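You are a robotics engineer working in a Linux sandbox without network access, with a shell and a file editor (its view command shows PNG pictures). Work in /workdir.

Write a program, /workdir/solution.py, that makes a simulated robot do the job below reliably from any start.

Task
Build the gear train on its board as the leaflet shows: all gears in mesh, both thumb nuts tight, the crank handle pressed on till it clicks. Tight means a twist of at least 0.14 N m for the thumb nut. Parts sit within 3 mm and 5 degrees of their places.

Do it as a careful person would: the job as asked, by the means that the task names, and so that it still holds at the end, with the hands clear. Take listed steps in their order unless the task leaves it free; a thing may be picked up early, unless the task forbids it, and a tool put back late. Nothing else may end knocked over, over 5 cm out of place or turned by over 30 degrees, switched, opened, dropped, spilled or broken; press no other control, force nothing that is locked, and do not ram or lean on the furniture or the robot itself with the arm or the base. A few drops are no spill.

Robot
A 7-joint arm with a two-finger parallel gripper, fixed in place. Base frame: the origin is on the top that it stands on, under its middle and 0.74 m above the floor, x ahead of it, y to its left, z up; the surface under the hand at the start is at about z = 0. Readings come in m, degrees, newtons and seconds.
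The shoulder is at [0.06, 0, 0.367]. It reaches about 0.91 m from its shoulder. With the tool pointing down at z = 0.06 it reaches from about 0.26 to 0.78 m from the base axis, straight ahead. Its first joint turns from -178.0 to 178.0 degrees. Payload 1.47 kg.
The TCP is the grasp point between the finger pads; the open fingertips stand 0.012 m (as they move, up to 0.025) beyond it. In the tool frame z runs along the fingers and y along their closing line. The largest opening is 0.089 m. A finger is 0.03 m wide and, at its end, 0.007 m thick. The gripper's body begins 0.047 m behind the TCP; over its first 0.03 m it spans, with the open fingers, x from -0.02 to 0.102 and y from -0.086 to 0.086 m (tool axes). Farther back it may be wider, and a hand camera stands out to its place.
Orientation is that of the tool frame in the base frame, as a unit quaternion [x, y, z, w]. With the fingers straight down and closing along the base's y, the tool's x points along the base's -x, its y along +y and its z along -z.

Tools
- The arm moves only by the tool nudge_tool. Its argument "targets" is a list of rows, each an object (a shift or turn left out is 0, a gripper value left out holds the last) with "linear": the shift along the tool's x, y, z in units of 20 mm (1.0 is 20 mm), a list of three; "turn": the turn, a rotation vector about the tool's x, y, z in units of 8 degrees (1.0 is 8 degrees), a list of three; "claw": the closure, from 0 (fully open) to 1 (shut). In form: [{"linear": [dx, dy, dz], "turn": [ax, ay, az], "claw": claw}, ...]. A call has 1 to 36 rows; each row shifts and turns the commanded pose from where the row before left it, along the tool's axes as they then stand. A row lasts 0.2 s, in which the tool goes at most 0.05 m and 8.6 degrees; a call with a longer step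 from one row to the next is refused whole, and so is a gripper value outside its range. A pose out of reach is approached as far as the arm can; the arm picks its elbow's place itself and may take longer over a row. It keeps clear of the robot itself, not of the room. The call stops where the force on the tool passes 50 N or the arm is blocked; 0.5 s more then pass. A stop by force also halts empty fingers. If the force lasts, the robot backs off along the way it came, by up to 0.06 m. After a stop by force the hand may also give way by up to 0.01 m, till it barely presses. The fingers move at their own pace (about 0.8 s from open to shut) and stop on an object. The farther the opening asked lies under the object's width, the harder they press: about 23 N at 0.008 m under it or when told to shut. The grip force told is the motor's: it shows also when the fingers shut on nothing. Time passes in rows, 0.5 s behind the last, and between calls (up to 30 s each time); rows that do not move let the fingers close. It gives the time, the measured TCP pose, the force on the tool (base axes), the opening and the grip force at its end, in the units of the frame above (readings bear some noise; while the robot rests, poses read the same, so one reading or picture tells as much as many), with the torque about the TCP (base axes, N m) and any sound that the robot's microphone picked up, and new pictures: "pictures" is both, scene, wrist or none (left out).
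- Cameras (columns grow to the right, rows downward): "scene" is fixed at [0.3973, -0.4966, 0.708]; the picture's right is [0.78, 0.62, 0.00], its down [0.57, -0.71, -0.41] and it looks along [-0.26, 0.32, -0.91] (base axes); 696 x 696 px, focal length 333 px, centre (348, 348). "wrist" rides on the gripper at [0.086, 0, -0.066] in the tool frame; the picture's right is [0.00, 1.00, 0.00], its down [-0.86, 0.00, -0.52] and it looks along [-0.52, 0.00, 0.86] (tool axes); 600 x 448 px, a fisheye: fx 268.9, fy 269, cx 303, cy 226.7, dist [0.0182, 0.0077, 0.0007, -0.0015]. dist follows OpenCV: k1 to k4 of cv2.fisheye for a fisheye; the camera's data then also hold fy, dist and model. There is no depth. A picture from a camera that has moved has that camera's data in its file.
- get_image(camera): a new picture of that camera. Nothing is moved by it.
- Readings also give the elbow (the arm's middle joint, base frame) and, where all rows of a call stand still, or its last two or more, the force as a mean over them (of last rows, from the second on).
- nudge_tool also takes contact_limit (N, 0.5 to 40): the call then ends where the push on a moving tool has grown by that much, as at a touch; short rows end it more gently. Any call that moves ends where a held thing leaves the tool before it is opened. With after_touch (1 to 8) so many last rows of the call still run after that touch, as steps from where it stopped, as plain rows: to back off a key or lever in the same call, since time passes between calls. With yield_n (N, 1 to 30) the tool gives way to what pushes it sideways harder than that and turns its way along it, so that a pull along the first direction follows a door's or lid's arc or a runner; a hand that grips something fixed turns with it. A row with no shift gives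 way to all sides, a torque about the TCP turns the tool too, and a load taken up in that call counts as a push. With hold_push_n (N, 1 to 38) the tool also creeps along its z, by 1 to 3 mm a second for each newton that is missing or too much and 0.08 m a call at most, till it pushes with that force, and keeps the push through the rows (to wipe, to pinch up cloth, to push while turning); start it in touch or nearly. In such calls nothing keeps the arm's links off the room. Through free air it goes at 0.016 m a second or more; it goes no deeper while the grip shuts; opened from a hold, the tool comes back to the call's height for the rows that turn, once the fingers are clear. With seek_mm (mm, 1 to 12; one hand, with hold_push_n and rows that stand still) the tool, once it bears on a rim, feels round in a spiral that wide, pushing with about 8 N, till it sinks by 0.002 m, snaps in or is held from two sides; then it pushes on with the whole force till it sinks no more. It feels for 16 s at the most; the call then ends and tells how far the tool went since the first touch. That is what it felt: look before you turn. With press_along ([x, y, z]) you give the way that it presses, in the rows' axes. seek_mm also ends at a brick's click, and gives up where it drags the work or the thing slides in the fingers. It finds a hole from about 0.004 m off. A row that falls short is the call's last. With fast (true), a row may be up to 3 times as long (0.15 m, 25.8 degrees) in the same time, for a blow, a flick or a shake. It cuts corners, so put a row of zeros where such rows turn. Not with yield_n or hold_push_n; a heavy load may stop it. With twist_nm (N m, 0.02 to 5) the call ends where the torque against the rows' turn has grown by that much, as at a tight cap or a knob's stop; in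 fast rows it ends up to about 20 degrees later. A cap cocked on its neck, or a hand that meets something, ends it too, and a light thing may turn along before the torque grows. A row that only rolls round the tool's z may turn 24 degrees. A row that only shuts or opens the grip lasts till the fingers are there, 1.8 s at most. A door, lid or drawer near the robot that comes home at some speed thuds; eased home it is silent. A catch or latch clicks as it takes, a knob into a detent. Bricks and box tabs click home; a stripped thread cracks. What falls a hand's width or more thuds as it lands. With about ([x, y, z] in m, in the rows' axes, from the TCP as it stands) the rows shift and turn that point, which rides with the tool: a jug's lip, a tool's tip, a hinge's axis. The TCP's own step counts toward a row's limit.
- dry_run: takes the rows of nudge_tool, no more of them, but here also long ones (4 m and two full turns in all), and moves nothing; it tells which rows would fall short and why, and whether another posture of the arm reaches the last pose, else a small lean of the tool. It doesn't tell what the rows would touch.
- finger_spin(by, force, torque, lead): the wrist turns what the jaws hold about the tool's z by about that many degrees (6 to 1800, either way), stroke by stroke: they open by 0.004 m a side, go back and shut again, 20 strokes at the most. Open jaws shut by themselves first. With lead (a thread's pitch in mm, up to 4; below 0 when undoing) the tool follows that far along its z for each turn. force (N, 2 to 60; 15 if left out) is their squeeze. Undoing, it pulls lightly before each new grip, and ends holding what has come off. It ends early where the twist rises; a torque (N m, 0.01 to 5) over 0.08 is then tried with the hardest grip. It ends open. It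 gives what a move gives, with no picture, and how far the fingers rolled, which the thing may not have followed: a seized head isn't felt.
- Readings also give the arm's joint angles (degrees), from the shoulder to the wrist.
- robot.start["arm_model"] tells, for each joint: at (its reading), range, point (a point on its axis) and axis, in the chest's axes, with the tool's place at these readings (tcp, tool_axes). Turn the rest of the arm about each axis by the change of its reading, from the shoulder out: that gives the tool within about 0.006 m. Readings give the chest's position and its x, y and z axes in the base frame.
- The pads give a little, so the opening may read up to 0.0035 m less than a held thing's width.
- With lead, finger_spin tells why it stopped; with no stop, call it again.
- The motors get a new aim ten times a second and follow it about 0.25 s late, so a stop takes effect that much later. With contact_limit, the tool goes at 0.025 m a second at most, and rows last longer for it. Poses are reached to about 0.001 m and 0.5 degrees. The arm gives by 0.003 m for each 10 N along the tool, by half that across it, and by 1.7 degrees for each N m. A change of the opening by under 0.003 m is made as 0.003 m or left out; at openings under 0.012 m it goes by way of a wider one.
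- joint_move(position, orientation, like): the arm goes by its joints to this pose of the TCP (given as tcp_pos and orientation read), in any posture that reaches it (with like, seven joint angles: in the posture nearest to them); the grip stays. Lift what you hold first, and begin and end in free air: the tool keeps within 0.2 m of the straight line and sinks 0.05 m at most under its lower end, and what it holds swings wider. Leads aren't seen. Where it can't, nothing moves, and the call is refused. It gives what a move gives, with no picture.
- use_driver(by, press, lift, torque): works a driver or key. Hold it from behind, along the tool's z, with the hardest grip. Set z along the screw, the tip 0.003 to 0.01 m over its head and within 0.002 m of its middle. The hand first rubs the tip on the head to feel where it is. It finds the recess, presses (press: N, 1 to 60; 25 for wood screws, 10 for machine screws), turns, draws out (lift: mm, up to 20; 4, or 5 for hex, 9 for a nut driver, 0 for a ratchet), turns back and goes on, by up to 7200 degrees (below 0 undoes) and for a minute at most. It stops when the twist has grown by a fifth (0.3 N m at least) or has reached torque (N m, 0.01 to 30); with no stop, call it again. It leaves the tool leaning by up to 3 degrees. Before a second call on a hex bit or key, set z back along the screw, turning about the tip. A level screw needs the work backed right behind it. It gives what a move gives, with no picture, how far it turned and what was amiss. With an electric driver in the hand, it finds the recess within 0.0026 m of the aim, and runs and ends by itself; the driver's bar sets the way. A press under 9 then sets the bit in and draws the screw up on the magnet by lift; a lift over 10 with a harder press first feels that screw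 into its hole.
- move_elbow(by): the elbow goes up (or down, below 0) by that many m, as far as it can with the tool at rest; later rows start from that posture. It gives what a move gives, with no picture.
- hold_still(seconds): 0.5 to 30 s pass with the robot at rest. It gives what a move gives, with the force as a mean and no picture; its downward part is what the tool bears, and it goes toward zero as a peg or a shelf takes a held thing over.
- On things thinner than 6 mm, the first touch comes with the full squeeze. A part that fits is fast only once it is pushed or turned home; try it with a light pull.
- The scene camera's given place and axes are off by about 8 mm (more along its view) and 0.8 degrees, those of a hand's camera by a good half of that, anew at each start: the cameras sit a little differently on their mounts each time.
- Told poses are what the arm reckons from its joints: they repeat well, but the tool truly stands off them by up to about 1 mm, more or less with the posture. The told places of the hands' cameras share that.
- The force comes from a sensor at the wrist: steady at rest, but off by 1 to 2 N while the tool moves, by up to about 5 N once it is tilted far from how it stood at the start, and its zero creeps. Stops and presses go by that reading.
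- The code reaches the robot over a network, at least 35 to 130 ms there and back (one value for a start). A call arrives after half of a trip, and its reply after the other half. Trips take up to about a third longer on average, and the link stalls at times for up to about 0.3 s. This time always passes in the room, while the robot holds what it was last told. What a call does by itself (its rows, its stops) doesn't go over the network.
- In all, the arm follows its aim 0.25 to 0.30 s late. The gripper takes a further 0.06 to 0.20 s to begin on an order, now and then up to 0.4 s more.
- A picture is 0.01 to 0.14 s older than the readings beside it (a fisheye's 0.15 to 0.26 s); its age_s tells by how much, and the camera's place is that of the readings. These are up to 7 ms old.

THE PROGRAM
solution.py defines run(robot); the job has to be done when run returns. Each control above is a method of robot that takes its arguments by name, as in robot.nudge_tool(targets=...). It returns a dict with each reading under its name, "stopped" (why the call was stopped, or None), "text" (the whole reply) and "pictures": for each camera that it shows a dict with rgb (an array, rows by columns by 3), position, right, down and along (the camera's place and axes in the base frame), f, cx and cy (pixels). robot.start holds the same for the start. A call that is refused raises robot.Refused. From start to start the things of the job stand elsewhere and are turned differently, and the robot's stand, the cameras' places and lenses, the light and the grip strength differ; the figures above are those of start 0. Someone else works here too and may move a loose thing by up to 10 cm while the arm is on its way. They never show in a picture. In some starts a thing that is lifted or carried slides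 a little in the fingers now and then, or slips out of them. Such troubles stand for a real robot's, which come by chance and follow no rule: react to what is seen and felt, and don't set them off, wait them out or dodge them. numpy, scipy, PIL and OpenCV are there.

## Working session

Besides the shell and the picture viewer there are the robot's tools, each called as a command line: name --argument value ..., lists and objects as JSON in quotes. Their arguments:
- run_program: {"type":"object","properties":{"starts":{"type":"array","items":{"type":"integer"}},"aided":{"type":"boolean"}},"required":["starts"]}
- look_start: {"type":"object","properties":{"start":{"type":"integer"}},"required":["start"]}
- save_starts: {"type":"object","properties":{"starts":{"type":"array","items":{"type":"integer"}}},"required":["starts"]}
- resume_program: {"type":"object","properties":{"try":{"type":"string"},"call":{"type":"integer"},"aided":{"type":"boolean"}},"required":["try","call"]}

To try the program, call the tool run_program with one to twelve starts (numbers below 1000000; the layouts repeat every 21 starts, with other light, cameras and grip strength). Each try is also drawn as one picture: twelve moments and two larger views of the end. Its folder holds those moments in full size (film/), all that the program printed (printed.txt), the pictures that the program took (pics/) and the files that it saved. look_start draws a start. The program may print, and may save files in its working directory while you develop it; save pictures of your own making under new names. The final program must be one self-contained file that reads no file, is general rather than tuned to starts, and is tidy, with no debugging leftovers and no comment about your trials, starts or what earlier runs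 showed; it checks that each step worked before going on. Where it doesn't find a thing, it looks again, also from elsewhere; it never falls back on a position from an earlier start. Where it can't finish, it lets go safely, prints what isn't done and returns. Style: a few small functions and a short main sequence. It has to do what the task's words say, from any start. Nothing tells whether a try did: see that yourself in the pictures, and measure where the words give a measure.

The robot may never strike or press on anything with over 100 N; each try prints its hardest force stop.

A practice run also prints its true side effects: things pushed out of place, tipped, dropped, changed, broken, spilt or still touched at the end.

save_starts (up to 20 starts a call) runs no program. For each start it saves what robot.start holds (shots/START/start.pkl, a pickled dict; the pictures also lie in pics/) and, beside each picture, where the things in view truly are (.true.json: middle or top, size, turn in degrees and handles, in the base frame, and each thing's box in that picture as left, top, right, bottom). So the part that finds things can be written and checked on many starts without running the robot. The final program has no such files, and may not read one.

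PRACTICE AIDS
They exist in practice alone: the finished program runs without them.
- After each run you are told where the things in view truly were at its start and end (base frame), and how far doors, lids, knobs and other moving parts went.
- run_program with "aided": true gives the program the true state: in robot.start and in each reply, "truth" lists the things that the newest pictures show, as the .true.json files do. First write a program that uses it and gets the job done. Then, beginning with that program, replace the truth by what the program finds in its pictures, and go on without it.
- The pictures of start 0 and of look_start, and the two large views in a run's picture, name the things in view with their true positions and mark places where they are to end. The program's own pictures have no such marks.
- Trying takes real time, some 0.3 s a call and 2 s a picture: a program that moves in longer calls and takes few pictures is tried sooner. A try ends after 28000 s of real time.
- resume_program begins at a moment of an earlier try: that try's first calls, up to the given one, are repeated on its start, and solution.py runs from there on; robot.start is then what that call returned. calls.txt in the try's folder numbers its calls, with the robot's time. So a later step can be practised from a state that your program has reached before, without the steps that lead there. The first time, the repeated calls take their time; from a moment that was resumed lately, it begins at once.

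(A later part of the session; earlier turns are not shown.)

```bash
cd /workdir && wc -l src/*.py && cat mk.sh ed.py lg.sh
```

```text
   62 src/a_geo.py
  123 src/b_shapes.py
  115 src/c_cam.py
  138 src/d_arm.py
  125 src/e_parts.py
   79 src/f_moves.py
   74 src/g_find.py
  250 src/h_detect.py
   71 src/i_plan.py
  117 src/j_hand.py
  203 src/k_build.py
 1357 total
#!/bin/bash
# mk.sh [extra files]: builds solution.py from src/ plus the extra (dev) files
cd /workdir; cat src/*.py "$@" > solution.py; python -m py_compile solution.py && wc -l solution.py
def sub(path, *pairs):
    path='/workdir/src/'+path; s=open(path).read()
    for a,b in zip(pairs[::2],pairs[1::2]):
        assert s.count(a)==1,(path,s.count(a),a[:70])
        s=s.replace(a,b)
    open(path,'w').write(s)
def span(path, start, end, new):
    path='/workdir/src/'+path; s=open(path).read()
    a=s.index(start); b=s.index(end,a+1) if end else len(s)
    open(path,'w').write(s[:a]+new+s[b:])
#!/bin/bash
# lg.sh run [from-pattern] [to-pattern]: compact log
sed -E 's/ e \[[^]]*\] \[[^]]*\]//; s/ T \[[^]]*\]//; s/\| mean force: \[[^]]*\]( \/)?//; s/ +/ /g; s/\[ /[/g; s/ \]/]/g' runs/$1/log.txt | awk '/^ -> /{printf " %s",$2; next}{printf "\n%s",$0}' | sed -n "/${2:-.}/,/${3:-\$^}/p" | cut -c1-${W:-190}
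```

```bash
cd /workdir && cat src/a_geo.py src/b_shapes.py src/d_arm.py
```

```text
"""Builds the gear train of the leaflet.  Lengths are in mm, angles in degrees, poses are 4x4."""
import collections
import contextlib
import functools
import itertools

import cv2
import numpy as np
from scipy.spatial.transform import Rotation


class Trouble(Exception):
    """A step did not work out."""


# ---------------------------------------------------------------- poses

def shift(x=0.0, y=0.0, z=0.0):
    pose = np.eye(4)
    pose[:3, 3] = x, y, z
    return pose


def turn(x=0.0, y=0.0, z=0.0):
    pose = np.eye(4)
    pose[:3, :3] = Rotation.from_rotvec([x, y, z], degrees=True).as_matrix()
    return pose


def motion(six):
    return shift(*six[:3]) @ turn(*six[3:6])


def rotvec(pose):
    return Rotation.from_matrix(pose[:3, :3]).as_rotvec(degrees=True)


def apply(pose, points):
    return np.asarray(points, float) @ pose[:3, :3].T + pose[:3, 3]


def heading(pose):
    return np.degrees(np.arctan2(pose[1, 0], pose[0, 0]))


def tilt(pose):
    return np.degrees(np.arccos(np.clip(pose[2, 2], -1, 1)))


def wrap(angle, period=360.0):
    return (angle + period / 2) % period - period / 2


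def downward(yaw, lean=0.0):
    """The tool pointing down, its camera side toward yaw; lean tips the wrist to that side."""
    return turn(z=yaw) @ turn(y=lean) @ turn(x=180)


inv = np.linalg.inv
norm = np.linalg.norm


# ---------------------------------------------------------------- shapes

def star(radii, x=0.0, repeat=1):
    """An outline from radii at even angles round (x, 0)."""
    r = np.tile(np.asarray(radii, float), repeat)
    a = np.linspace(0, 2 * np.pi, len(r), endpoint=False)
    return np.column_stack([x + r * np.cos(a), r * np.sin(a)])


def disc(radius, x=0.0):
    return star([radius], x, 48)


def hexagon(flats):
    return star([flats / np.sqrt(3)], 0, 6)


def oblong(x, y, length, width):
    return np.array([[-1, -1], [1, -1], [1, 1], [-1, 1]]) * [length / 2, width / 2] + [x, y]


def trace(outline, spacing, z):
    """Rows of point, tangent and outward normal along an outline at height z."""
    sides = np.roll(outline, -1, 0) - outline
    lengths = norm(sides, axis=1)
    along = np.arange(spacing / 2, lengths.sum(), spacing)
    i = np.searchsorted(np.cumsum(lengths), along)
    tangent, zero = (sides / lengths[:, None])[i], np.zeros(len(i))
    point = outline[i] + tangent * (along - (np.cumsum(lengths) - lengths)[i])[:, None]
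    return np.column_stack([point, zero + z, tangent, zero, tangent[:, ::-1] * [1, -1], zero])


class Shape:
    """Upright prisms (outline, foot, top) with holes (outline, top) through them."""
    CELL = 0.25

    def __init__(self, *solids, holes=()):
        self.solids, self.holes, corners = solids, holes, np.vstack([solid[0] for solid in solids])
        self.low, self.top = corners.min(0) - 3, max([solid[2] for solid in solids] + [hole[1] for hole in holes])
        self.middle = np.r_[(corners.min(0) + corners.max(0)) / 2, self.top / 2]
        self.radius, self.width = norm(corners - self.middle[:2], axis=1).max(), np.ptp(corners[:, 1])

    def heights(self):
        heights = np.zeros((2 * (self.middle[:2] - self.low) / self.CELL).astype(int)[::-1], np.float32)
        for outline, top in [solid[::2] for solid in self.solids] + [(hole[0], 0) for hole in self.holes]:
            cv2.fillPoly(heights, [np.int32((outline - self.low) / self.CELL * 16)], top, shift=4)
        return heights

    def rims(self):
        rims = [trace(outline, 1.2, z) * np.repeat([1, 1, -1], 3) for outline, top in self.holes for z in (0, top)]
        for outline, foot, top in self.solids:
            for z, level in ((foot, foot + 0.1), (top, top - 0.1)):
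                rim = trace(outline, 1.2, z)
                rims.append(rim[self.height(rim[:, :3] + 0.6 * rim[:, 6:]) < level])
        return np.vstack(rims)

    def height(self, points):
        i = np.clip(np.int32((points[..., :2] - self.low) / self.CELL + 0.5), 0, np.array(self.heights.shape[::-1]) - 1)
        return self.heights[i[..., 1], i[..., 0]]

    def edges(self, eye):
        """Points and tangents of the edges that are seen from eye (all in the shape's frame)."""
        edges = [self.rims]
        for outline, foot, top in self.solids:
            sides = np.roll(outline, -1, 0) - outline
            out = sides[:, ::-1] * [1, -1] / norm(sides, axis=1)[:, None]
            facing = ((eye[:2] - outline) * out).sum(1) > 0
            for i in np.flatnonzero((facing != np.roll(facing, 1)) & (norm(sides, axis=1) < 12)):
                edges += [[[*outline[i], z, 0, 0, 1, *(out[i] + out[i - 1]) / 2, 0]]
                          for z in np.arange(foot + 1.5, top - 1, 1.5)]
        point, tangent, out = np.split(np.vstack(edges), 3, axis=1)
        ray = (eye - point) / norm(eye - point, axis=1)[:, None]
        path = point + 0.45 * out + ray * np.linspace(0.05, 1, 32)[:, None, None] ** 2 * (self.top + self.radius)
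        hidden = ((path[..., 2] < self.height(path)) & (path[..., 2] > 0)).any(0)
        return point[~hidden], tangent[~hidden]

    def shadow(self, pose, eye):
        """Outlines on the table behind the shape, as seen from eye."""
        outlines = []
        for outline, foot, top in self.solids:
            points = apply(pose, np.vstack([np.insert(outline, 2, z, axis=1) for z in (foot, top)]))
            points = eye[:2] + (points - eye)[:, :2] * eye[2] / np.maximum(eye[2] - points[:, 2:], 20)
            outlines.append(cv2.convexHull(np.float32(points))[:, 0])
        return outlines


def wheel(teeth, root, tip, foot_width, tip_width):
    half = np.arcsin(np.array([-foot_width / root, -tip_width / tip, tip_width / tip, foot_width / root]) / 2)
    angles = (np.arange(teeth)[:, None] * 2 * np.pi / teeth + half).ravel()
    return np.tile([root, tip, tip, root], teeth)[:, None] * np.column_stack([np.cos(angles), np.sin(angles)])


def tube(height):
    return Shape((disc(9.75), 0.25, height - 0.25), holes=[(disc(4.3), height - 0.25)])


BOARD_TOP, PITCH, SHAFT_TOPS = 18.0, 52.5, (76.0, 89.0, 76.0, 89.0, 76.0)
SLAB = oblong(0.25, 1.2, 338, 120.4)
LABELS = oblong(-141.15, 0, 20.2, 12.3), oblong(0, -52.9, 130.3, 12.3), oblong(134.95, -52.9, 26.4, 12.4)
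MARKS = np.vstack([trace(SLAB, 6, BOARD_TOP)] + [trace(label, 2.5, BOARD_TOP) for label in LABELS])
BOARD = Shape((SLAB, 0, BOARD_TOP), *[(disc(4, (i - 2) * PITCH), BOARD_TOP, top) for i, top in enumerate(SHAFT_TOPS)])
PLATE = Shape((oblong(-7, 50, 270, 344), 70, 101), (disc(66, 60), 101, 400))
LEAFLET = Shape(*[(oblong(0, (y + 198) / 2, 430, 198 - y), 0, (y + 14) * 1.66) for y in range(-4, 150, 8)])
WALL = Shape((oblong(0, 520, 3000, 220), 0, 2000))
LARGE, SMALL = wheel(30, 34.4, 39.7, 4.6, 1.0), wheel(12, 11.9, 17.1, 3.6, 1.0)
DOUBLE = Shape((LARGE, 0.5, 9), (disc(34.3), 9, 10), (SMALL, 10, 21), (disc(11.8), 21, 22), holes=[(disc(4.05), 22)])
OUTPUT = Shape((LARGE, 0.5, 9), (disc(34.3), 9, 10), (disc(9.9), 10, 12), (hexagon(15.5), 12, 23),
               holes=[(disc(4.05), 24)])
PINION = Shape((SMALL, 0.5, 10), (disc(11.8), 10, 11), (disc(10), 11, 47), (hexagon(15.5), 47, 57),
               holes=[(disc(4.05), 58)])
HANDLE = Shape((disc(8.25), 0.3, 25.7))
BAR = Shape(*[(oblong(x, 0, 40, 16), 0, 9.6) for x in (-PITCH / 2, PITCH / 2)],
            *[(disc(11, x), 0, 9.6) for x in (-PITCH, 0, PITCH)], holes=[(disc(4.3, x), 9.6) for x in (-PITCH, 0, PITCH)])
NUT = Shape((star(13.2 + np.cos(np.arange(8) * np.pi / 4), 0, 6), 0, 14), holes=[(disc(4.1), 14)])
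NUT.rims = np.vstack([NUT.rims, trace(disc(6.7), 1.0, 14.05)])  # its brass insert
CRANK = Shape((disc(12.4), 0, 9.8), (oblong(19.5, 0, 17, 14), 0, 9.8), (disc(7.7, 28), 0, 9.8), (disc(3.2, 28), 9.8, 21),
              holes=[(hexagon(16), 9.8)])
POINTER = Shape((disc(12.4), 0, 9.6), (np.array([[10, -7.2], [37, -0.5], [37, 0.5], [10, 7.2]]), 0, 9.6),
                holes=[(hexagon(16), 9.6)])




# ---------------------------------------------------------------- the arm

SHOULDER = np.array([60.0, 0.0, 367.0])
LIMITS = np.array([[-165, -80, -60, 36, -100, -88, -163], [165, 112, 60, 180, 100, 170, 163]])


def polar(pose):
    """Distance and direction of a pose from the arm's first axis."""
    x, y = pose[:2, 3] - SHOULDER[:2]
    return np.hypot(x, y), np.degrees(np.arctan2(y, x))


def postures(pose):
    """All joint angles that reach a pose, at steps of the last joint."""
    def about(axis, angles):
        return Rotation.from_rotvec(np.multiply.outer(angles, np.eye(3)[axis])).as_matrix()

    upper, fore = np.array([52.5, 0, 293.0]), np.array([77.5, 0, 342.5])
    q7 = np.radians(np.arange(-163, 163.1, 1.0))
    wrist = pose[:3, :3] @ np.diag([-1, -1, 1]) @ about(2, -q7)
    v = (SHOULDER - pose[:3, 3]) @ wrist + [-76, 0, 247]
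    cosine = ((v ** 2).sum(1) - upper @ upper - fore @ fore) / (2 * norm(upper) * norm(fore))
    q4 = np.arccos(np.clip(cosine, -1, 1)) + np.arctan2(*upper[::2]) + np.arctan2(*fore[::2])
    u = about(1, -q4) @ -upper - fore * [-1, 1, 1]
    sine, found = -v[:, 1] / u[:, 0], []
    for q5 in (np.arcsin(np.clip(sine, -1, 1)), np.pi - np.arcsin(np.clip(sine, -1, 1))):
        q6 = np.arctan2(u[:, 0] * np.cos(q5), u[:, 2]) - np.arctan2(v[:, 0], v[:, 2])
        m = wrist @ about(1, -q6) @ about(2, -q5) @ about(1, -q4)
        for s in (1, -1):
            q = [np.arctan2(s * m[:, 1, 2], s * m[:, 0, 2]), s * np.arccos(np.clip(m[:, 2, 2], -1, 1)),
                 np.arctan2(s * m[:, 2, 1], -s * m[:, 2, 0]), q4, q5, q6, q7]
            found.append(wrap(np.degrees(np.column_stack(q)))[(abs(cosine) < 1) & (abs(sine) < 1)])
    found = np.vstack(found)
    return found[((found >= LIMITS[0]) & (found <= LIMITS[1])).all(1)]


def usual(pose):
    """The joint angles with the elbow most nearly upright, or None where the pose is out of reach."""
    return min(postures(pose), key=lambda joints: abs(joints[2]), default=None)


def between(start, end, step=45.0, angle=8.0):
    """Poses on the straight way from start to end."""
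    way, spin = end[:3, 3] - start[:3, 3], rotvec(inv(start) @ end)
    count = int(max(norm(way) / step, norm(spin) / angle) + 0.999) or 1
    return [shift(*way * i / count) @ start @ turn(*spin * i / count) for i in range(1, count + 1)]


def across(start, end):
    """Poses from start to end on a way that keeps off the robot's column and within the wrist's roll."""
    def split(pose):
        side = np.cross([0, 0, -1], pose[:3, 2])
        lean = side / (norm(side) + 1e-12) * (180 - tilt(pose))
        return np.r_[pose[:3, 3], lean, wrap(heading(turn(*-lean) @ pose) - polar(pose)[1]), polar(pose)[0]]

    a, b, fine = split(start), split(end), []
    for t in np.linspace(0, 1, 121):
        x, y, z, *lean, roll, distance = a + t * (b - a)
        radius, azimuth = polar(shift(x, y))
        radius = max(radius, min(235, distance + 300 * t * (1 - t)))
        fine.append(shift(SHOULDER[0], 0, z) @ turn(z=azimuth) @ shift(radius) @ turn(z=-azimuth) @ turn(*lean)
                    @ downward(azimuth + roll))
    poses = [start]
    for pose, following in zip(fine, fine[1:]):
        step = inv(poses[-1]) @ following
        if norm(step[:3, 3]) > 40 or norm(rotvec(step)) > 8.3:
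            poses.append(pose)
    return poses + [end]


def rows(start, poses):
    steps = [inv(a) @ b for a, b in zip([start, *poses], poses)]
    return [{"linear": (step[:3, 3] / 20).tolist(), "turn": (rotvec(step) / 8).tolist()} for step in steps]


class Arm:
    """The robot with its latest readings; goal is the pose that it was last told."""

    def __init__(self, robot):
        self.robot, self.mount, self.held = robot, np.zeros(6), None
        self.read(robot.start)
        self.goal = self.pose

    def read(self, reply):
        self.reply = reply
        self.pose = shift(*np.multiply(reply["tcp_pos"], 1000))
        self.pose[:3, :3] = Rotation.from_quat(reply["orientation"]).as_matrix()
        self.opening, self.joints = 1000 * reply["grip_width"], np.array(reply["joint angles"])
        self.force = np.array(reply["wrist_force"])

    def follow(self, poses, opening=None, **options):
        """Runs through the poses, a row each; tells whether it got to the end."""
        targets = rows(self.goal, [p for a, b in zip([self.goal, *poses], poses) for p in between(a, b, 49, 8.5)])
        if opening is not None:
            targets[0]["claw"] = float(np.clip(1 - opening / 89, 0, 1))
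        for i in range(0, len(targets), 36):
            self.read(self.robot.nudge_tool(targets=targets[i:i + 36], **options))
            if self.reply["stopped"] or "out of reach" in self.reply["text"]:
                self.goal = self.pose
                return False
        self.goal = poses[-1]
        return True

    def move(self, pose, step=45.0, **options):
        return self.follow(between(self.goal, pose, step), **options)

    def rise(self, by, step=45.0, **options):
        return self.move(shift(z=by) @ self.goal, step, **options)

    def settle(self, pose):
        """Makes up for what the arm is off a pose nearby."""
        for _ in range(3):
            error = pose @ inv(self.pose)
            if norm(pose[:3, 3] - self.pose[:3, 3]) > 0.25 or norm(rotvec(error)) > 0.4:
                self.move(error @ self.goal, 6)

    def grip(self, opening):
        self.follow([self.goal], opening)

    def look(self):
        self.follow([self.goal] * 2, pictures="wrist")
        return View(self.reply["pictures"]["wrist"], self.mount, self.pose, self.opening)

    def can(self, poses):
        """Whether the arm gets through the poses without falling short."""
        poses = poses[::-(len(poses) // 36 + 1)][::-1]
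        return "would fall short" not in self.robot.dry_run(targets=rows(self.goal, poses))["text"]

    def unwind(self, pose):
        """Goes to a pose by the joints, into the usual posture."""
        with contextlib.suppress(self.robot.Refused):
            self.read(self.robot.joint_move(position=(pose[:3, 3] / 1000).tolist(), like=usual(pose).tolist(),
                                            orientation=Rotation.from_matrix(pose[:3, :3]).as_quat().tolist()))
            self.goal = self.pose if self.reply["stopped"] else pose
```

```bash
cd /workdir && cat src/e_parts.py src/f_moves.py src/i_plan.py
```

```text
# ---------------------------------------------------------------- parts and surroundings

# The jaws close to width at x, with the fingertips down to floor and the hand at one of the yaws.
Hold = collections.namedtuple("Hold", "width floor yaws x", defaults=(range(0, 360, 15), 0.0))
# A way to rest: the part's pose in a frame on the table, the turn after which it looks the same, its holds.
Rest = collections.namedtuple("Rest", "pose period holds")
SIXTHS, ALONG = range(0, 360, 60), (0, 180)
ASKEW = [yaw + off for yaw in ALONG for off in (0, -10, 10)]
CROSSWISE = [yaw + 90 for yaw in ASKEW]


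class Kind:
    """A kind of part.  It is fitted by its first hold; one with a girth can also lie, its foot toward x."""

    def __init__(self, name, colour, shape, period, *holds, girth=None, slope=0.0):
        self.name, self.colour, self.shape = name, colour, shape
        self.rests = [Rest(np.eye(4), period, holds)]
        if girth:
            pose = shift(z=girth / 2 + 0.32 * slope) @ turn(y=-90 - slope) @ shift(z=-shape.top / 2)
            spots = [min(shape.top / 2 - room, 0) for room in (15, 23)] if shape.top > 20 else [0]
            self.rests.append(Rest(pose, 360, [Hold(girth, 1.5, ALONG, x) for x in spots]
                                   + [Hold(girth, 1.5, ASKEW), Hold(shape.top, 1.5, CROSSWISE)]))


KINDS = {kind.name: kind for kind in (
    Kind("short spacer", "white", tube(11.5), 15, Hold(20, 1.5), girth=20),
    Kind("medium spacer", "teal", tube(23), 15, Hold(20, 9), girth=20),
    Kind("long spacer", "grey", tube(34.5), 15, Hold(20, 18), girth=20),
    Kind("handle", "yellow", HANDLE, 15, Hold(17, 12), girth=17),
    Kind("pinion", "yellow", PINION, 60, Hold(15.5, 48, SIXTHS), Hold(20, 34), girth=20, slope=10),
    *[Kind(colour + " gear", colour, DOUBLE, 60, Hold(33.3, 11.5, range(15, 360, 30)))
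      for colour in ("blue", "red", "green")],
    Kind("output gear", "orange", OUTPUT, 60, Hold(15.5, 13.5, SIXTHS), Hold(17.5, 13.5)),
    Kind("bridge bar", "white", BAR, 180, Hold(22, 1.5, ALONG), *[Hold(22, 1.5, ASKEW, x) for x in (0, -PITCH, PITCH)]),
    Kind("thumb nut", "black", NUT, 60, Hold(25.5, 2.5, SIXTHS), Hold(27, 2.5), girth=25.5),
    Kind("crank", "red", CRANK, 360, Hold(25, 1.5, ALONG), Hold(6.4, 11.5, x=28)),
    Kind("pointer", "blue", POINTER, 360, Hold(25, 1.5, ALONG),
         Hold(25, 1.5, [yaw + off for yaw in ASKEW for off in (-14, 14)]), Hold(49, 1.5, CROSSWISE, 12)))}


class Part:
    def __init__(self, kind, frame, lying=False, score=0.0):
        self.kind, self.frame, self.lying, self.score = kind, frame, lying, score
        self.rest = kind.rests[lying]

    @property
    def pose(self):
        return self.frame @ self.rest.pose

    @property
    def middle(self):
        return apply(self.pose, self.kind.shape.middle)


def skin(low, high, step):
    """Points on the faces of a box."""
    grid = np.stack(np.meshgrid(*[np.linspace(a, b, int((b - a) / step) + 2) for a, b in zip(low, high)]), -1)
    return grid[((grid == low) | (grid == high)).any(-1)]


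@functools.lru_cache
def hand_points(opening, margin):
    """Points on the hand, its camera and the wrist, grown by a margin except toward the gap between the fingers."""
    wide = [((64, -22, -100), (106, 22, -45)), ((26, -15, -150), (70, 15, -80)),
            ((-72, -35, -165), (-38, 35, -95)), ((-52, -52, -300), (52, 52, -150))]
    return np.vstack([skin(low - [margin, margin * (low[1] < 0), 0], high + [margin, margin * (high[1] > 0), 0],
                           5 if high[2] > -48 else 12) for low, high in np.vstack([hand_boxes(opening), wide])])


def forearm_points(pose, joints):
    """Points on the underside of the wrist and the forearm."""
    wrist = pose @ turn(z=180 - joints[6]) @ shift(76, 0, -247) @ turn(y=-joints[5])
    ball = np.vstack([np.insert(disc(radius)[::4], 2, z, axis=1) for radius, z in ((60, -12), (45, -42), (20, -58))])
    return (apply(wrist, np.outer(np.linspace(0, -340, 12), [0, 0, 1]))[:, None] + ball).reshape(-1, 3)


class Scene:
    """What stands on the table, as a map of heights."""
    CELL, LOW, SIZE = 2.0, np.array([-400.0, -1100.0]), (1100, 750)

    def __init__(self, board, wood=None):
        self.board, self.wood, self.loose, self.built = board, wood, [], []
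        self.bare = np.zeros(self.SIZE, bool)
        self.leaflets = [board @ shift(x, 185) for x in (-55, 55)]  # where it may be, until it has been measured

    def shaft(self, index, z=0.0):
        return self.board @ shift((index - 2) * PITCH, 0, z)

    def home(self):
        """A pose in free air, high over the board."""
        azimuth = polar(self.board)[1]
        return shift(SHOULDER[0], 0, 290) @ turn(z=azimuth) @ shift(310) @ downward(0)

    def heights(self):
        grid = np.zeros(self.SIZE, np.float32)
        things = [(PLATE, np.eye(4)), (BOARD, self.board), (WALL, self.board)] + [(LEAFLET, pose) for pose in self.leaflets]
        prisms = []
        for shape, pose in things + [(part.kind.shape, part.pose) for part in self.loose + self.built]:
            if tilt(pose) < 20:
                prisms += [(pose, outline, pose[2, 3] + top) for outline, _, top in shape.solids]
            else:
                points = apply(pose, shape.rims[:, :3])
                prisms.append((np.eye(4), cv2.convexHull(np.float32(points[:, :2]))[:, 0], points[:, 2].max()))
        for pose, outline, top in sorted(prisms, key=lambda prism: prism[2]):
            cells = (outline @ pose[:2, :2].T + pose[:2, 3] - self.LOW) / self.CELL
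            cv2.fillPoly(grid, [np.round(cells * 16).astype(np.int32)], float(top), shift=4)
        return grid

    def gap(self, grid, pose, points):
        """The least height of the points, at a pose, over what is under them."""
        points = apply(pose, points)
        return (points[:, 2] - grid[self.cells(points)]).min()

    def arm_gap(self, grid, pose, joints):
        """The same for the forearm; the robot keeps clear of its own column."""
        points = forearm_points(pose, joints)
        return self.gap(grid, np.eye(4), points[norm(points[:, :2] - SHOULDER[:2], axis=1) > 72])

    def cells(self, points):
        i = np.clip(np.round((points[:, :2] - self.LOW) / self.CELL).astype(int), 0, np.array(self.SIZE[::-1]) - 1)
        return i[:, 1], i[:, 0]




# ---------------------------------------------------------------- getting about

def strain(scene, grid, pose):
    """How far the elbow has to swing aside for a pose; infinite where it is out of reach or the forearm lacks room."""
    joints = usual(pose) if abs(wrap(heading(pose) - polar(pose)[1])) < 152 else None
    return np.inf if joints is None or scene.arm_gap(grid, pose, joints) < 0 else abs(joints[2])


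def route(arm, scene, target, opening, load=None, margin=12):
    """A way to a pose that stays low but clears everything; load is points carried with the hand."""
    grid, points = scene.heights(), hand_points(round(opening), margin)
    if norm(target[:2, 3] - arm.goal[:2, 3]) > 40:
        grid = np.maximum(grid, max([part.pose[2, 3] + part.kind.shape.top for part in scene.loose], default=60))
    if load is not None:
        points = np.vstack([points] + [load + [x, y, 0] for x in (-margin, margin) for y in (-margin, margin)])
    ends = [shift(z=min(arm.goal[2, 3], target[2, 3]) - pose[2, 3]) @ pose for pose in (arm.goal, target)]
    way = across(*ends)
    lifts = np.array([margin - min(scene.gap(grid, pose, points) for pose in between(a, b, 12) + [a])
                      for a, b in zip(way, way[1:])])
    lifts = np.maximum(np.r_[lifts, target[2, 3] - ends[1][2, 3]], np.r_[arm.goal[2, 3] - ends[0][2, 3], lifts])
    for i, pose in enumerate(way):
        joints = usual(shift(z=lifts[i]) @ pose)
        if joints is not None:
            lifts[i] += max(margin - scene.arm_gap(grid, shift(z=lifts[i]) @ pose, joints), 0)
    lifts = (lifts - 22.0 * abs(np.subtract.outer(*[np.arange(len(way))] * 2))).max(1).clip(0)
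    if lifts.max() > 300:
        return None
    way = [shift(z=lift) @ pose for lift, pose in zip(lifts, way)]
    return between(arm.goal, way[0], 30) + way + [way[-1]] * 2 + between(way[-1], target, 30)


def travel(arm, scene, target, opening=None, load=None, then=()):
    """Goes to a pose, from a posture that also allows the poses that are to follow."""
    width = max(arm.opening, opening or 0)
    contorted = np.abs(arm.joints[[2, 4]]).max() > 95 and norm(target[:2, 3] - arm.goal[:2, 3]) > 60
    poses = route(arm, scene, target, width, load)
    if poses is not None and (contorted or not arm.can([*poses, *then])):
        home = scene.home()
        print('  unwind', arm.joints, contorted)  # DEV
        way = route(arm, scene, home, width, load)
        arm.follow(way if way and arm.can(way) else between(arm.goal, shift(z=home[2, 3] - arm.goal[2, 3]) @ arm.goal))
        arm.unwind(home)
        poses = route(arm, scene, target, width, load)
        if poses is not None and not arm.can([*poses, *then]):
            print('  cannot', arm.robot.dry_run(targets=rows(arm.goal, [*poses, *then][::-2][::-1]))['text'][:300])  # DEV
            poses = None
    if poses is None or not arm.follow(poses, opening):
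        raise Trouble("the way is barred")
    joints = usual(target)
    if joints is not None and abs(arm.joints[2]) > abs(joints[2]) + 20:
        before = arm.joints  # DEV
        arm.read(arm.robot.move_elbow(by=0.25))
        print('    elbow', before.round(), arm.joints.round(), (inv(target) @ arm.pose)[:3, 3])  # DEV


def viewpoints(scene, point, distance, toward, leaning):
    """Poses that show the point, if possible with the camera toward a direction and the hand leaning so far."""
    grid, eye = scene.heights(), CAMERA + distance * np.array([-0.4, 0, 0.917])
    azimuth = polar(shift(*point))[1]
    wanted = 0 if toward is None else wrap(toward - azimuth)
    choices = itertools.product(range(-45, 40, 10), wanted + np.arange(-180, 180, 20))
    sight = np.linspace(CAMERA, eye, 30)[:-7]
    for lean, roll in sorted(choices, key=lambda c: abs(c[0] - leaning) + abs(c[1] - wanted) / (5 if toward is None else 1)):
        pose = shift(*point) @ downward(azimuth + roll, lean) @ shift(*-eye)
        if (polar(pose)[0] > 170 and scene.gap(grid, pose, hand_points(89, 12)) > 13
                and scene.gap(grid, pose, sight) > 0 and strain(scene, grid, pose) < 15):
            yield pose


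def view_of(arm, scene, point, distance, toward=None, leaning=-3):
    for pose in itertools.islice(viewpoints(scene, point, distance, toward, leaning), 4):
        with contextlib.suppress(Trouble):
            travel(arm, scene, pose, 89)
            return arm.look()
    return None


# ---------------------------------------------------------------- choosing grasps

PLAY = 11  # the fingers pass a part this much wider than they hold it
LEANS = sorted(range(-65, 50, 5), key=abs)
# The tool's pose at the pick, the width held, and the part's pose in the tool's frame and where it is to go.
Grasp = collections.namedtuple("Grasp", "tool width inside goal")


def hold_pose(hold, yaw, lean):
    """The tool's pose in the frame that the part rests in."""
    aside = np.clip(lean / 2.5, -9, 9)
    edge = hold.floor + (15.5 - abs(aside)) * np.sin(np.radians(abs(lean)))
    return shift(hold.x, 0, edge) @ downward(yaw, lean) @ shift(-aside, 0, -fingertip(hold.width))


class Planner:
    """Rates poses of the hand by their room and by the arm's posture."""

    def __init__(self, scene):
        self.scene, self.grid, self.known = scene, scene.heights(), {}

    def short(self, tool, width, margin=2):
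        """How much higher than the pose the hand has to stay."""
        return max(0.4 - self.scene.gap(self.grid, tool, hand_points(round(width + PLAY), margin)), 0)

    def cost(self, tool, width, hover, drop=0.0):
        """The cost of coming down to a pose by hover, and letting go at most drop above it."""
        key = (*np.round(tool[:3, 3] / 2), *np.round(tool[:3, :2].ravel() * 30), width)
            short = self.short(tool, width) if tool[2, 2] < -0.4 else np.inf
            self.known[key] = np.inf if short > drop else (
                short + sum(cost for margin, cost in ((5, 20), (10, 6)) if self.short(tool, width, margin) > short + 2)
                + max(strain(self.scene, self.grid, shift(z=up) @ tool) for up in (short, hover)) / 2
                + abs(wrap(heading(tool) - polar(tool)[1])) / 15)

    def goal(self, goals, inside, width, hover, drop):
        """The cheapest of the goals for a held part, with its cost."""
        return min(((self.cost(goal @ inv(inside), width, hover, drop), goal) for goal in goals), key=lambda c: c[0])

    def grasp(self, part, holds, goals, hover, drop, leans=LEANS):
        """The cheapest way to take a part to one of the goals, or None."""
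        least, chosen = 200.0, None
        for lean, (rank, hold) in itertools.product(leans, enumerate(holds)):
            for yaw in hold.yaws:
                tool, cost = part.frame @ hold_pose(hold, yaw, lean), abs(lean) + 15 * rank
                if cost < least:
                    cost += self.cost(tool, hold.width, 40)
                if cost < least:
                    more, goal = self.goal(goals, inv(tool) @ part.pose, hold.width, hover, drop)
                    if cost + more < least:
                        least, chosen = cost + more, Grasp(tool, hold.width, inv(tool) @ part.pose, goal)
        print('    grasp cost', round(least), chosen and (round(180 - tilt(chosen.tool)), round(wrap(heading(chosen.tool) - polar(chosen.tool)[1])), chosen.width))  # DEV
        return chosen


def free_spots(scene, kind, near):
    """Poses on bare table, within easy reach, at which a part could stand."""
    room = cv2.distanceTransform(np.uint8(cv2.morphologyEx(np.uint8(scene.bare), cv2.MORPH_CLOSE, np.ones((5, 5)))
                                          & (scene.heights() == 0)), cv2.DIST_L2, 3) * scene.CELL
    spots = np.array([(SHOULDER[0] + r * np.cos(a), r * np.sin(a), 0)
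                      for r in range(300, 600, 20) for a in np.radians(np.arange(-90, 91, 3))])
    room = room[scene.cells(spots)] - kind.shape.radius
    cost = (norm(spots - near, axis=1) / 4 + abs(norm(spots[:, :2] - SHOULDER[:2], axis=1) - 470) / 2
            + 4 * (65 - room).clip(0) + 1e6 * (room < 15))
    while cost.min() < 1e6:
        spot = spots[cost.argmin()]
        cost[norm(spots - spot, axis=1) < 70] = 1e6
        yield [shift(*spot) @ turn(z=yaw) for yaw in range(0, 360, 15)]
```

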